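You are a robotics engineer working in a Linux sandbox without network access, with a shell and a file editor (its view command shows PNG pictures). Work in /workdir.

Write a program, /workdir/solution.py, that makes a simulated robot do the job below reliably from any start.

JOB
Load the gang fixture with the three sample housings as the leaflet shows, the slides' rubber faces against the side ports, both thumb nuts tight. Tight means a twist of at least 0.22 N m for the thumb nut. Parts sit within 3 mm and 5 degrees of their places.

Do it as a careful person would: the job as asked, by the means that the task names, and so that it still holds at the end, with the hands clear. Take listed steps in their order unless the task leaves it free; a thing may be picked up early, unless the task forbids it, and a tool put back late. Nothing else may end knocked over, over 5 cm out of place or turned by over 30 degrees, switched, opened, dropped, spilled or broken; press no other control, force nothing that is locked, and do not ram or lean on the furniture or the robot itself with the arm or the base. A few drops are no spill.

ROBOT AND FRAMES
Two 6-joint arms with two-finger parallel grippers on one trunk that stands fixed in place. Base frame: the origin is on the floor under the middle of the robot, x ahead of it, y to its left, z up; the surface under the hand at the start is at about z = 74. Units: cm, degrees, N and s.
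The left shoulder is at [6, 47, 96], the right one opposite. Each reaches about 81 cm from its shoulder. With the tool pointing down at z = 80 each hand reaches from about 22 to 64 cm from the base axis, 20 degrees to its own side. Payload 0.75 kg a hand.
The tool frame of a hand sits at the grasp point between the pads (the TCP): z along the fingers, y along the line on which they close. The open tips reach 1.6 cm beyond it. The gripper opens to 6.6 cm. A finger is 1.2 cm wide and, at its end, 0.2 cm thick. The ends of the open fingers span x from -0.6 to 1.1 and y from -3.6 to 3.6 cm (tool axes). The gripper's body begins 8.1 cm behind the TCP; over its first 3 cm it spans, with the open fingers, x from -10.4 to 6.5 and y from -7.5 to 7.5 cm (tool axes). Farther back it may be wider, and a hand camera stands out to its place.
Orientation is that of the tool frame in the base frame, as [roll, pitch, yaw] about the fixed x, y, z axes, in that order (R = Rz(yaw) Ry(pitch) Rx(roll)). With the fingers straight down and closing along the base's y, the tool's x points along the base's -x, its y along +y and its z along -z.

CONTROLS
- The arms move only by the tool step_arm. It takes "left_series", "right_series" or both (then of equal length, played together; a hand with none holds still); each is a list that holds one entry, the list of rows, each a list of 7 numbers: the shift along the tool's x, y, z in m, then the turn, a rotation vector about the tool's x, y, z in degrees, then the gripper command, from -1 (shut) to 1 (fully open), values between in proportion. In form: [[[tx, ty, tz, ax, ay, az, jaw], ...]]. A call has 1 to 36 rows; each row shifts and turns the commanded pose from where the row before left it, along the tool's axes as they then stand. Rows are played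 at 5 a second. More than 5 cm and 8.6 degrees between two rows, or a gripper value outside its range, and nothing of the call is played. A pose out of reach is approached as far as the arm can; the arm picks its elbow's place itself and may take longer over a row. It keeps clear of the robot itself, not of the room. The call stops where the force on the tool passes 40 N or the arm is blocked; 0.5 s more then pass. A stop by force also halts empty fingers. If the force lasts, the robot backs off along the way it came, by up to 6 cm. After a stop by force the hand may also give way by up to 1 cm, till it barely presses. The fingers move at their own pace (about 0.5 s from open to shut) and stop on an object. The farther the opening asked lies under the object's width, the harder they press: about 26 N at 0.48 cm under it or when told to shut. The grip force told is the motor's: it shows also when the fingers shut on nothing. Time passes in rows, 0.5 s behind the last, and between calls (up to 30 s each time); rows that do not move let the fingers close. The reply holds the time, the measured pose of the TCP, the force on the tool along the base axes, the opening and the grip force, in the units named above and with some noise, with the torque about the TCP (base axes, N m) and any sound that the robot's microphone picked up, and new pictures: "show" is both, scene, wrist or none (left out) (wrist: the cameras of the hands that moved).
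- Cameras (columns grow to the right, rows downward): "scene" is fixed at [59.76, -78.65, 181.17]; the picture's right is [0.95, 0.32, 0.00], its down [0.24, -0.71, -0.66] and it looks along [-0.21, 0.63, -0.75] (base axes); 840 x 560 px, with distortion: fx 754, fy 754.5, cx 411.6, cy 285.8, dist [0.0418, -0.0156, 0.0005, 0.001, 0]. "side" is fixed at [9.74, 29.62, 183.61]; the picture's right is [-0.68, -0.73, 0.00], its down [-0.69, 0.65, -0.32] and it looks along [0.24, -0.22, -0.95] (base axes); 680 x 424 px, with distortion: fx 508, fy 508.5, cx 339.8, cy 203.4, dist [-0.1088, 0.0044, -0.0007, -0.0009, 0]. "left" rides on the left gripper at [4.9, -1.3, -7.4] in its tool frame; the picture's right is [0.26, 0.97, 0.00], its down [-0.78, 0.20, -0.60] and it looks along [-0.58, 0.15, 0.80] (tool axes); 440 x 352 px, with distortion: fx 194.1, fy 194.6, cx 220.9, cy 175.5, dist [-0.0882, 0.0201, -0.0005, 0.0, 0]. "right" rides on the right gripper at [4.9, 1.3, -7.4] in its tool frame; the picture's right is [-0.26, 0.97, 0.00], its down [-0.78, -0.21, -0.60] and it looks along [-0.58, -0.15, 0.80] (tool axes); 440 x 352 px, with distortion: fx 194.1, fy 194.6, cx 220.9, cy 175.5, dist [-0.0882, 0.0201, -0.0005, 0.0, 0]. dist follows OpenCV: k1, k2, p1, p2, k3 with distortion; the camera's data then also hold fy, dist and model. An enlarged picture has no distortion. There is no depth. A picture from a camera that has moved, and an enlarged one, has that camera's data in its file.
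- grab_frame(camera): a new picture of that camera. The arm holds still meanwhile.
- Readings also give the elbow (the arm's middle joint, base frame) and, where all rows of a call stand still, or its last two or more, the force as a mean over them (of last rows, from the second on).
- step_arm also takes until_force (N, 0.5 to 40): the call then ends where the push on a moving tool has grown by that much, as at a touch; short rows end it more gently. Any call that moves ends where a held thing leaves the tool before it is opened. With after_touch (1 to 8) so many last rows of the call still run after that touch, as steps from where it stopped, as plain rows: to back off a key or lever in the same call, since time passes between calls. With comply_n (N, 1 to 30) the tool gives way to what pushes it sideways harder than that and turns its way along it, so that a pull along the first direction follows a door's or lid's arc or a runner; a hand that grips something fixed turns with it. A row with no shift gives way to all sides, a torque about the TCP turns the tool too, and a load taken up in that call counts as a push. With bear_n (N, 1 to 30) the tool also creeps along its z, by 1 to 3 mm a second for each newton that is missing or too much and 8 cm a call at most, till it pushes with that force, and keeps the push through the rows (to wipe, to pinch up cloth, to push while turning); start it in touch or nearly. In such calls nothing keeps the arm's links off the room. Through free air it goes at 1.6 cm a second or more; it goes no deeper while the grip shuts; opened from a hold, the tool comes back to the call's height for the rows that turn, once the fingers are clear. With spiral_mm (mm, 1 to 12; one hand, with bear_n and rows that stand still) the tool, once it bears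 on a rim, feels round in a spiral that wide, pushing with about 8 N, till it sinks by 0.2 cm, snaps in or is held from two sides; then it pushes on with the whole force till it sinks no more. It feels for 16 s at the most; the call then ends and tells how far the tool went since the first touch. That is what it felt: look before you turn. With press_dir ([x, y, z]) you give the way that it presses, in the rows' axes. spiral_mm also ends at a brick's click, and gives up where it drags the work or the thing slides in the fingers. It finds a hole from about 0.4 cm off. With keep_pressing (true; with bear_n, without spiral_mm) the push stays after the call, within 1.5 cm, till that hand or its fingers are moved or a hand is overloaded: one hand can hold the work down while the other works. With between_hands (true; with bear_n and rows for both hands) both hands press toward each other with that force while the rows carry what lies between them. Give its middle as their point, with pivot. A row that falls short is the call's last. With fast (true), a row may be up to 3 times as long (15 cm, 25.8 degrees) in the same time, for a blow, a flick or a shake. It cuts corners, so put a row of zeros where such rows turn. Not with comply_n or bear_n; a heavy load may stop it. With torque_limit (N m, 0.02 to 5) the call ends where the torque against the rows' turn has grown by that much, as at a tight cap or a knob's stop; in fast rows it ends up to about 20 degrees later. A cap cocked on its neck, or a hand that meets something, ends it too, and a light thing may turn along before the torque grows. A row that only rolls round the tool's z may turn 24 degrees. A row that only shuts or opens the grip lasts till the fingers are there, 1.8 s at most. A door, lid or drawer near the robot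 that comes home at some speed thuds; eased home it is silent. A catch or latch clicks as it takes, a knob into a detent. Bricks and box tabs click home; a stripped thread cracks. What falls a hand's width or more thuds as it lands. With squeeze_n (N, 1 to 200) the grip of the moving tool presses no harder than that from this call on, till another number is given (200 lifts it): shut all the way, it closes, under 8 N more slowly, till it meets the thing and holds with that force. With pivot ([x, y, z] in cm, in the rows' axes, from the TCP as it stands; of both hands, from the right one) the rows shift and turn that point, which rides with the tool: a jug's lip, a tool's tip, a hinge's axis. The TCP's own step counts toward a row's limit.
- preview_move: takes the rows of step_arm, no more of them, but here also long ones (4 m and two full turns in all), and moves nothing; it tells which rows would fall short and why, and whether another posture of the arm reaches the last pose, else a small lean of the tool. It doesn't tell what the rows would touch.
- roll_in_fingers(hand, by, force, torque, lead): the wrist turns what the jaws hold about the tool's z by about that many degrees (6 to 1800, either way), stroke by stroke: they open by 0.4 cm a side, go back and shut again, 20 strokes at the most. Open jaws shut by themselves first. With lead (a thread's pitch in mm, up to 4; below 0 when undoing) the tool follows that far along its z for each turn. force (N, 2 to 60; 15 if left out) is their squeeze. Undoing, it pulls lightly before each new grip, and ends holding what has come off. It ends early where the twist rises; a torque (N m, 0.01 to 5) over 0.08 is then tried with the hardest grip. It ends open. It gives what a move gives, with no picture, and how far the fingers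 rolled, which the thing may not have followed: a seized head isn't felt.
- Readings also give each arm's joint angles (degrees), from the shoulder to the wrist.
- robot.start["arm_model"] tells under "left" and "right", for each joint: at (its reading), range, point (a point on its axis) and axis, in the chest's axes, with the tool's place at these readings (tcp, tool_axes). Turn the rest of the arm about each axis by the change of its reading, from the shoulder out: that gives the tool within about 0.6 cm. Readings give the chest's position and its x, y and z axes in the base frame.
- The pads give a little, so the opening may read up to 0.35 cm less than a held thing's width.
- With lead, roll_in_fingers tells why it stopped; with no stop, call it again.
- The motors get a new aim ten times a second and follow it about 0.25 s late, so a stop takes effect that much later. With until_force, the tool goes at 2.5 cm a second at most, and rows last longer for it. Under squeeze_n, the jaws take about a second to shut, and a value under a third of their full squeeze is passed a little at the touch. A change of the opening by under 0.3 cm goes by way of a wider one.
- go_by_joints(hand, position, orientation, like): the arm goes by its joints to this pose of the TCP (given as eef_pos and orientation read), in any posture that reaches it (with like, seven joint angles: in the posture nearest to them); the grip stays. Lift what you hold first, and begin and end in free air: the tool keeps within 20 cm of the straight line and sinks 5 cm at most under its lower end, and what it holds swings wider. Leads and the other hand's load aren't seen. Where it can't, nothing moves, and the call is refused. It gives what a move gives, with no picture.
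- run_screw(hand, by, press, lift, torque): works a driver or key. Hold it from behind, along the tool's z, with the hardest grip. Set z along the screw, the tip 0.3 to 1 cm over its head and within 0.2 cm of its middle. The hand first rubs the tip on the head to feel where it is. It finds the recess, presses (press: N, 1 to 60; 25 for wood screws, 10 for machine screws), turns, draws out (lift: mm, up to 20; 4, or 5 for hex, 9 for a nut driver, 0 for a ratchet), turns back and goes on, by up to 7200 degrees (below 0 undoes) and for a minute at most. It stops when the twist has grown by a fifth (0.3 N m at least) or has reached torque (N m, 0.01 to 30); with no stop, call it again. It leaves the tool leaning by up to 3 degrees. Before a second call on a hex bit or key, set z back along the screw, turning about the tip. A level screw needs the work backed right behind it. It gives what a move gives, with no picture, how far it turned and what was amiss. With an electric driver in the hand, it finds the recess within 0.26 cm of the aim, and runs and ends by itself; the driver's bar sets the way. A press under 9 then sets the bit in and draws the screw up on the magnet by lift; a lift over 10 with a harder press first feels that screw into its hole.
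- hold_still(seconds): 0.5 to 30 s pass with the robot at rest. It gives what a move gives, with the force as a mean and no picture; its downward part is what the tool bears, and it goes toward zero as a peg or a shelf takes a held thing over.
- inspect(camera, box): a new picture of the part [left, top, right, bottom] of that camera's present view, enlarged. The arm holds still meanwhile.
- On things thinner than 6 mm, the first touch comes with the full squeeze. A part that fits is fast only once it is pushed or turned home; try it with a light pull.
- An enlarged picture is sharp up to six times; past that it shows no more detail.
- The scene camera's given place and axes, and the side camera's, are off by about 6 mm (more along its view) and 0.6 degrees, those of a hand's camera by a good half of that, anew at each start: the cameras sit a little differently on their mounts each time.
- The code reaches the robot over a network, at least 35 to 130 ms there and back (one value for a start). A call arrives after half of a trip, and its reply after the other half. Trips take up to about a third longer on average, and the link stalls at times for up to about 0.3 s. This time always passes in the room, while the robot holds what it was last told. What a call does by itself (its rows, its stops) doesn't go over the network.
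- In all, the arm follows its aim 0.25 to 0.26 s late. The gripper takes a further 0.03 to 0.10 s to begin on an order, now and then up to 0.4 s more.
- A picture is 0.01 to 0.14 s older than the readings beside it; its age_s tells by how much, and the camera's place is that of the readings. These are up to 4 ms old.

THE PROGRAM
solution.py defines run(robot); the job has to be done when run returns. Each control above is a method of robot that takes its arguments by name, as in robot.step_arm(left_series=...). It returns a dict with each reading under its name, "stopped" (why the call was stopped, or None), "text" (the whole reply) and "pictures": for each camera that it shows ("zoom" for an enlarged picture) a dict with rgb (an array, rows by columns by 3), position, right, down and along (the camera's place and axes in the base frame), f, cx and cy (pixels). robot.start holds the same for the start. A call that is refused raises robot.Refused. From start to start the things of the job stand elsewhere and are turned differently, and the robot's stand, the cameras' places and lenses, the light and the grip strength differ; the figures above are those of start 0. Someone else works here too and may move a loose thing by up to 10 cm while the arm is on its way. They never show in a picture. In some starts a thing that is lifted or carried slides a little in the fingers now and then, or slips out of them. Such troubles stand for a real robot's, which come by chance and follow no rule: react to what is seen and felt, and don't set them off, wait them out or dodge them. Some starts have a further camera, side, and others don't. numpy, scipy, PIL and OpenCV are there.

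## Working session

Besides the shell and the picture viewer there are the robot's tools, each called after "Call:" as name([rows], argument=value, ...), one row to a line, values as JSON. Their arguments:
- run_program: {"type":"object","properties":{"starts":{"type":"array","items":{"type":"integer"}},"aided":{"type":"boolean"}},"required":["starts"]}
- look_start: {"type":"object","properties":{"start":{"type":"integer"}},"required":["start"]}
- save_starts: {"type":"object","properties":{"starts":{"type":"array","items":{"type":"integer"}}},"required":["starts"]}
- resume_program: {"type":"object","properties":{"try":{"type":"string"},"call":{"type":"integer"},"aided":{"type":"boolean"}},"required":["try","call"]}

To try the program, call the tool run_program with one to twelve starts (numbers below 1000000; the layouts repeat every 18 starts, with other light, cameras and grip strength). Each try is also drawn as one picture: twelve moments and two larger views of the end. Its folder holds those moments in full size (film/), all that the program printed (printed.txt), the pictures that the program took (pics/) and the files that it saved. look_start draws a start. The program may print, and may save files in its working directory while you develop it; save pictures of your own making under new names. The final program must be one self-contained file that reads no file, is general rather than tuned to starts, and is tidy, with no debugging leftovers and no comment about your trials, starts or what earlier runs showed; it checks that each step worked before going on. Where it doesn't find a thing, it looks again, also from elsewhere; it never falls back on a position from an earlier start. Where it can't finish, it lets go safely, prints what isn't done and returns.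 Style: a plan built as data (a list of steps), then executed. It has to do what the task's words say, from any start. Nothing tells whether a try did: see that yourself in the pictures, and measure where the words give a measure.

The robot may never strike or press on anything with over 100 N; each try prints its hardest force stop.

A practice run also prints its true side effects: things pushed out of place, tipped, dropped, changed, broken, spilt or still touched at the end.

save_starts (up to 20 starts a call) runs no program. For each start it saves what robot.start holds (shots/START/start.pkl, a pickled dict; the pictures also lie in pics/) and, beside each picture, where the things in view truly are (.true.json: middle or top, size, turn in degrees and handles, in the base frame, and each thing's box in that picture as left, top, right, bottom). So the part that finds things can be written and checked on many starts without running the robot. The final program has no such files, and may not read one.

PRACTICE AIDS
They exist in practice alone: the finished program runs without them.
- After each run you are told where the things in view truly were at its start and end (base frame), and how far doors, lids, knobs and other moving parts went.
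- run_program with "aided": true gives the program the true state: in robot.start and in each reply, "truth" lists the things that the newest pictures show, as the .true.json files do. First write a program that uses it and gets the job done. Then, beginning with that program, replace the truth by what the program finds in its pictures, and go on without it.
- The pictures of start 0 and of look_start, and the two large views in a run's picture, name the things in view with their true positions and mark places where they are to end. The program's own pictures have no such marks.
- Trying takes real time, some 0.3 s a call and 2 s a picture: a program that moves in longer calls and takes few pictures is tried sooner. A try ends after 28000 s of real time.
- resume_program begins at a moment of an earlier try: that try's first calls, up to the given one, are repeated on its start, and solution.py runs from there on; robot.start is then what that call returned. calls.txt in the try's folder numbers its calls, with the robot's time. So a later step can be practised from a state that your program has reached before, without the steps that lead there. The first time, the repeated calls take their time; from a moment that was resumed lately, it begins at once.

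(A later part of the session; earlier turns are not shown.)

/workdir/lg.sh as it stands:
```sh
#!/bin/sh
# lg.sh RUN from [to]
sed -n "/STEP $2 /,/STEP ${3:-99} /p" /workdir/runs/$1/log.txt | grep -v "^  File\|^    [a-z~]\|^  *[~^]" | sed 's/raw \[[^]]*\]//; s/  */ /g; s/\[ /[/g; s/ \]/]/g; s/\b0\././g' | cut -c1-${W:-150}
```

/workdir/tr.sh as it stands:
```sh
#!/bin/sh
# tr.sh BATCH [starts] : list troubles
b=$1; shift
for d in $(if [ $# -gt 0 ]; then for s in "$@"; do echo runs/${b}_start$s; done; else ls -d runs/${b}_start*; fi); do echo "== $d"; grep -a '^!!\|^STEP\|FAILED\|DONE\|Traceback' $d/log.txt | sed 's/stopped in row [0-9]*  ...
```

```bash
cd /workdir && ls && wc -l src/*.py
```

```text
build.sh
dev.py
e1.py
e10.py
e2.py
e3.py
e4.py
e5.py
e6.py
e7.py
e8.py
e9.py
ed.py
final.py
final_a.py
finger.py
fixmodel.py
housing.py
housing2.py
housing3.py
hv.py
ins.py
lg.sh
mont.py
parts.py
pics
pv.py
resume.sh
runs
shots
show.py
solution.py
src
src_ctx11
src_ctx12
src_ctx13
src_ctx14
src_ctx6
src_ctx7
src_ctx9
start0
t1.py
t10.py
t11.py
t12.py
t13.py
t14.py
t15.py
t16.py
t17.py
t18.py
t19.py
t2.py
t20.py
t21.py
t22.py
t23.py
t24.py
t25.py
t26.py
t27.py
t28.py
t3.py
t30.py
t31.py
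t32.py
t33.py
t34.py
t35.py
t36.py
t37.py
t38.py
t39.py
t4.py
t40.py
t41.py
t42.py
t43.py
t44.py
t45.py
t46.py
t47.py
t48.py
t49.py
t5.py
t50.py
t51.py
t52.py
t53.py
t54.py
t55.py
t56.py
t57.py
t58.py
t59.py
t6.py
t60.py
t61.py
t62.py
t63.py
t64.py
t65.py
t66.py
t67.py
t68.py
t69.py
t7.py
t70.py
t71.py
t72.py
t73.py
t74.py
t75.py
t76.py
t8.py
t9.py
tab.py
tmp
tr.sh
vis.py
x1.py
x10.py
x11.py
x12.py
x13.py
x14.py
x15.py
x16.py
x17.py
x18.py
x2.py
x3.py
x4.py
x5.py
x6.py
x7.py
x8.py
x9.py
xlib.py
xlog.py
   126 src/a_geom.py
   342 src/b_fit.py
   288 src/c_models.py
   145 src/d_find.py
   224 src/e_arm.py
    81 src/f_hand.py
    95 src/g_plan.py
   259 src/h_bench.py
   143 src/i_moves.py
   384 src/j_skills.py
   229 src/k_job.py
  2316 total
```

```bash
cd /workdir && ./tr.sh 044 2>&1 | head -60; W=150 ./lg.sh 044_start63 10 | head -80
```

```text
== runs/044_start61
[10 load left nipple] !! load: a nipple is not where it was put t 375.0
!! load: a nipple is not to be found t 514.5
DONE 736.4
== runs/044_start63
[8 load middle sleeve] !! load: a sleeve was missed t 641.1
[10 load left nipple] !! load: a nipple is not where it was put t 888.1
!! load: a nipple is not to be found t 1026.3
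!! load: a nipple is not to be found t 1168.4
FAILED
== runs/044_start66
DONE 385.2
== runs/044_start68
[4 load right housing] !! load: the right arm was stopped: the held thing left the tool t 57.9
!! a housing has left the fingers t 60.1
[7 load left sleeve] !! load: a sleeve is not where it was t 344.2
[11 load middle nipple] !! load: a nipple is not where it was t 727.6
DONE 777.9
== runs/044_start69
[9 load right sleeve] !! load: a sleeve is not where it was put t 261.4
DONE 381.2
== runs/044_start70
DONE 392.6
STEP 10 load left nipple t 819.1 cpu 99.83 MB 370
 carry right nipple [-7.5 -43.16 .07] to None [-20.5 -11.5 .] sweep None tilt 10 yaw 90 w 2.2 cost 8.83 t 819.1
 ends .1 .97 .82
 look 83 nipple 0 [.02 -.13 -.1 . -. -.] .97 208 .84
 line up [-.04 -. -.1]
 width 2.06 2.2 [.06 .11 .01]
 ends .24 .9 .62
 look 84 nipple 0 [.09 .02 -.06 .09 .06 .08] .9 150 .9
 line up [-.04 -.19 -.02]
 set down [.03 .07 .02]
 look 85 nipple 0 [-.05 -.08 .02 .02 .02 .] .96 207 .14
 TRUTH nipple centre [-20.6 -11.6 1.8] believed [-20.55 -11.58 1.87] foot .0 yaw -164.0 tilt 0
 carry left nipple [-20.55 -11.58 .02] to left nipple [-.97 9. 9.94] sweep None tilt 0 yaw 90 w 2.2 cost .53 t 757.6
 look 86 nipple 0 [-.14 .07 .01 . .03 -.] .95 210 .29
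 line up [.01 -.14 -.02]
 width 2.07 2.2 [.11 -.22 .12]
 look 87 nipple 0 [.1 -.03 -.03 -.04 -.08 .] .87 142 .63
 look 88 fixture 0 [.01 .06 -.02 -.04 .04 -.05] .72 575 .32
 look 88 fixture 1 [.02 .07 -.02 -.09 .06 -.06] .73 586 .28
 look 88 sleeve 0 [-. .06 .01 . -. .] .84 91 .16
 SABOTAGE cock [.94 -.34 .]
 line up [-.14 .01 -.14]
 line up [-.03 .07 -.17]
 look 89 fixture 0 [.03 .09 .01 -.06 .01 -.11] .7 688 .73
 look 89 fixture 1 [.03 .1 .01 -.11 .02 -.13] .71 693 .46
 look 89 sleeve 0 [-.06 .04 -.06 .01 .01 .] .49 28 .65
 look 89 nipple 0 [-.2 .09 -.12 .02 -.01 .02] .31 23 1.51
 look 89 nipple 1 [-.24 -.13 .19 -40.34 -1.81 -.26] .51 54 .92
 look 90 fixture 0 [.03 .07 -. -.03 . -.09] .66 662 .43
 look 90 fixture 1 [.04 .08 -.01 -.08 .02 -.1] .67 670 .27
 look 90 sleeve 0 [-.12 .06 -.04 .01 -. .] .49 30 1.03
 look 90 nipple 0 [-.16 .07 -.06 .08 .14 .01] .29 19 .84
 look 90 nipple 1 [-.25 .25 .56 16.89 -14.39 .15] .5 48 2.67
 TRUTH nipple centre [-3. 9.8 11.8] believed [-.97 9. 11.79] foot 10.5 yaw -95.0 tilt 89
 TRUTH nipple centre [10.3 17.4 1.1] believed [-.97 9. 11.79] foot -.4 yaw -160.0 tilt 90
 TRUTH nipple centre [15.1 -37.2 1.8] believed [-.97 9. 11.79] foot .0 yaw 58.0 tilt 0
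!! load: a nipple is not where it was put t 888.1
 search nipple 8
 judge nipple [.23 9.11 10.03] .12 .7 32.93
 judge nipple [.23 9.09 9.97] .13 .7 30.12
 judge nipple [-1.13 8.99 10.05] .07 .48 20.72
 guesses nipple [.0, .0, .74, .74, .2]
 judge nipple [.38 9.32 11.03] -.01 .37 100.5
 judge nipple [-.81 7.85 11.48] .0 .39 104.37
 judge nipple [-.8 8.89 9.95] -.02 .34 47.63
 guesses nipple [.0, .07, .1, .04]
 judge nipple [.67 9.57 10.18] .01 .37 80.5
 judge nipple [.2 9.79 11.9] .02 .41 97.37
 judge nipple [-.73 9.31 10.02] .01 .29 42.72
 guesses nipple [.0, .07, .12, -.01]
 search nipple 14
 judge nipple [-1.56 9.69 8.75] -.08 .41 108.99
 judge nipple [-1.4 9.64 8.71] .0 .42 106.32
 judge nipple [-.7 9.12 10.04] .08 .27 90.35
 guesses nipple [.0, .33, .09, .12, -.01]
 search nipple 28
 judge nipple [-1.56 9.69 8.75] -.08 .41 108.99
 judge nipple [-1.4 9.64 8.71] .0 .42 106.32
 judge nipple [-.7 9.12 10.04] .08 .27 90.35
 guesses nipple [.0, .28, .24, .0, .09, .12, -.01]
 search nipple 99
 judge nipple [-1.56 9.69 8.75] -.08 .41 108.99
 judge nipple [-1.4 9.64 8.71] .0 .42 106.32
 judge nipple [-.7 9.12 10.04] .08 .27 90.35
 guesses nipple [.0, .23, .15, .0, .09, .12, -.01]
 TRUTH nipple centre [-3. 9.8 11.8] believed [-.97 9. 11.79] foot 10.5 yaw -95.0 tilt 89
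 TRUTH nipple centre [10.3 17.4 1.1] believed [-.97 9. 11.79] foot -.4 yaw -160.0 tilt 90
 TRUTH nipple centre [15.1 -37.2 1.8] believed [-.97 9. 11.79] foot .0 yaw 58.0 tilt 0
!! load: a nipple is not to be found t 1026.3
 search nipple 8
 judge nipple [-1.58 8.22 10.] .1 .6 28.2
 judge nipple [-1.21 8.11 9.91] .14 .64 29.55
 judge nipple [-1.23 9.04 9.84] .13 .5 19.85
 guesses nipple [.0, .09, .33, .68, .24]
 judge nipple [-1.4 8.53 9.74] .12 .42 58.02
 judge nipple [.14 8.73 11.81] .04 .45 101.03
 judge nipple [-.75 8.92 9.83] -.02 .21 23.94
 guesses nipple [.0, .45, .16, -.1]
 search nipple 14
 judge nipple [-1. 7.76 10.19] -.02 .37 94.15
```

```bash
cd /workdir && cp -r src src_ctx15 && ./build.sh xlog.py x11.py && cat x11.py xlog.py build.sh tr.sh lg.sh
```

```text
import os, re, glob, traceback
KINDS={k.name:k for k in list(globals().values()) if isinstance(k,Kind)}
TRUE_NAMES={'sample housing':'housing','blanking slide':'slide','clamp bar':'bar','sealing sleeve':'sleeve','test nipple':'nipple','thumb nut':'nut'}
FIX={**{s:(47,11) for s in(0,2,8,9,13,15,16)},**{s:(57,1) for s in(1,3,7,11,14)},5:(52,6),10:(52,6),4:(47,6),6:(47,21),12:(42,6),17:(42,6)}
def save_state(b,name,step):
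    H={h.side:{k:getattr(h,k) for k in('stand','errors','doubt','mount','nominal','sightings','table_colour','sag','slack','aim','command','in_step','opening')} for h in b.hands}
    W={t.seat.name:(t.wrench.hand.side,t.wrench.tool,t.wrench.turns) for t in b.things if t.wrench and t.seat}
    pickle.dump(dict(hands=H,step=step,views=[],extra=None,t=b.hands[0].reply['t'],wrenches=W,things=[(t.kind.name,t.T,t.seat and t.seat.name) for t in b.things]),open(name,'wb'))
def load_state(b,path,keys=None):
    S=pickle.load(open(path,'rb'))
    for h in b.hands: h.__dict__.update({k:v for k,v in S['hands'][h.side].items() if k!='q'})
    for h in b.hands: h.keep_elbow_within(SHELF_EDGE-5.5)
    b.things=[Thing(KINDS[n],T) for n,T,_ in S['things']]; b.surveyed=True
    for t,(n,T,seat) in zip(b.things,S['things']):
        if seat: t.seat=b.seats[seat]; t.seat.thing=t
        if seat in S.get('wrenches',{}):
            side,tool,turns=S['wrenches'][seat]; t.wrench=Wrench(b.hands[side=='right'],tool); t.wrench.turns=turns; t.grip=NUT.grips[-1]
    return S.get('step',0)
def true_near(b,thing,every=False):
    tr=b.robot.grab_frame(camera='scene').get('truth')
    if not tr: return
    O=np.r_[FIX[b.start%18],74]
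    L=sorted([x for x in tr if TRUE_NAMES.get(x['name'])==thing.kind.name],key=lambda x:norm(x['centre']-O-thing.middle))
    for x in L[:3 if every else 1]:
        log('      TRUTH',thing.kind.name,'centre',np.array(x['centre'])-O,'believed',thing.middle,'foot',round(x['foot_top_z'][0]-74,2),'yaw',x['yaw'],'tilt',x['tilt'])
_move=Loader.move
def move(self,carry):
    try: _move(self,carry)
    except Trouble: true_near(self,carry.thing,True); raise
    true_near(self,carry.thing)
Loader.move=move
_print=builtins.print
def print(*a): log('!!',*a,'t',now())
def now(): return max(h.reply['t'] for h in B.hands)
_search=Loader.search
def search(self,thing,seats):
    try: _search(self,thing,seats)
    finally: true_near(self,thing,True)
Loader.search=search
def run(robot):
    global B
    start=int(re.search(r'start(\d+)',os.getcwd()).group(1)) if 'start' in os.getcwd() else None
    log(os.getcwd())
    B=b=Loader(robot); first=0; b.start=start
    try:
        old=sorted(glob.glob(f'/workdir/runs/*_start{start}/step3.pkl'))[::-1]
        old=[o for o in old if int(o.split('/')[3][:3])>30]+sorted(glob.glob(f'/workdir/runs/017_start{start}/state.pkl'))
        if RESUME: first=load_state(b,RESUME)+SHIFT
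        elif old and REUSE:
            keep=[{k:getattr(h,k) for k in('sag','slack','aim','command','in_step','opening')} for h in b.hands]
            load_state(b,old[0]); first=3
            for h,k in zip(b.hands,keep): h.__dict__.update(k)
        for k,(step,*a) in enumerate(PLAN):
            if k<first or k>=LAST: continue
            log('STEP',k,step.__name__,*a,'t',now(),'cpu',time.process_time(),'MB',resource.getrusage(0).ru_maxrss>>10)
            if k>2: save_state(b,f'step{k}.pkl',k)
            if not b.do(step,*a): _print('FAILED step',k,*a); log('FAILED'); break
        else: _print('DONE'); log('DONE',now())
    except Exception:
        log(traceback.format_exc()); _print(traceback.format_exc()[-300:])
    finally:
        for t in b.things: t.seat=None
        dump(b,'state.pkl')
RESUME=None; LAST=99; SHIFT=0; REUSE=True


import pickle, time, builtins, resource
_LOG = open("log.txt", "w")
np.set_printoptions(precision=2, suppress=True, linewidth=200)
def log(*a):
    builtins.print(*[round(x, 2) if isinstance(x, float) else x for x in a], file=_LOG, flush=True)
RECENT, COUNT = [], [0]
_VIEWS = open("views.pkl", "wb")
def flush_views(keep):
    while len(RECENT) > keep:
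        v=RECENT.pop(0); d={k:x for k,x in v.__dict__.items() if k not in('hand','blockers','blurred','rgb')}; d['side']=v.hand.side
        d['fitted']=d['fitted'][:3]+((d['fitted'][3].planes.astype('f4'),d['fitted'][3].middles,d['fitted'][3].radii),) if 'fitted' in d else None
        if d['fitted'] is None: del d['fitted']
        d['jpg']=cv2.imencode('.png',v.rgb)[1]; pickle.dump(d,_VIEWS); _VIEWS.flush()
_snap = Hand.snap
def snap(self, points=None):
    flush_views(0)
    v = _snap(self, points); RECENT.append(v); v.number = COUNT[0]; COUNT[0] += 1; return v
Hand.snap = snap
def dump(b, name, extra=None):
    flush_views(0)
    H={h.side:{k:getattr(h,k) for k in('stand','errors','doubt','mount','nominal','sightings','table_colour','q')} for h in b.hands}
    pickle.dump(dict(views=[],hands=H,extra=extra,things=[(t.kind.name,t.T,t.seat) for t in b.things]),open(name,'wb'))
#!/bin/sh
# build.sh [extra files] : concatenates src into solution.py
cd /workdir; cat src/*.py "$@" > solution.py
#!/bin/sh
# tr.sh BATCH [starts] : list troubles
b=$1; shift
for d in $(if [ $# -gt 0 ]; then for s in "$@"; do echo runs/${b}_start$s; done; else ls -d runs/${b}_start*; fi); do echo "== $d"; grep -a '^!!\|^STEP\|FAILED\|DONE\|Traceback' $d/log.txt | sed 's/stopped in row [0-9]* ([a-z]* hand): //; s/; the commanded pose is now the measured one//' | awk '/^STEP/{last=$2" "$3" "$4" "$5; next} {if(last!=""&&/^!!/){printf "[%s] ", last}; last=""; print substr($0,1,120)}'; done
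#!/bin/sh
# lg.sh RUN from [to]
sed -n "/STEP $2 /,/STEP ${3:-99} /p" /workdir/runs/$1/log.txt | grep -v "^  File\|^    [a-z~]\|^  *[~^]" | sed 's/raw \[[^]]*\]//; s/  */ /g; s/\[ /[/g; s/ \]/]/g; s/\b0\././g' | cut -c1-${W:-150}
```

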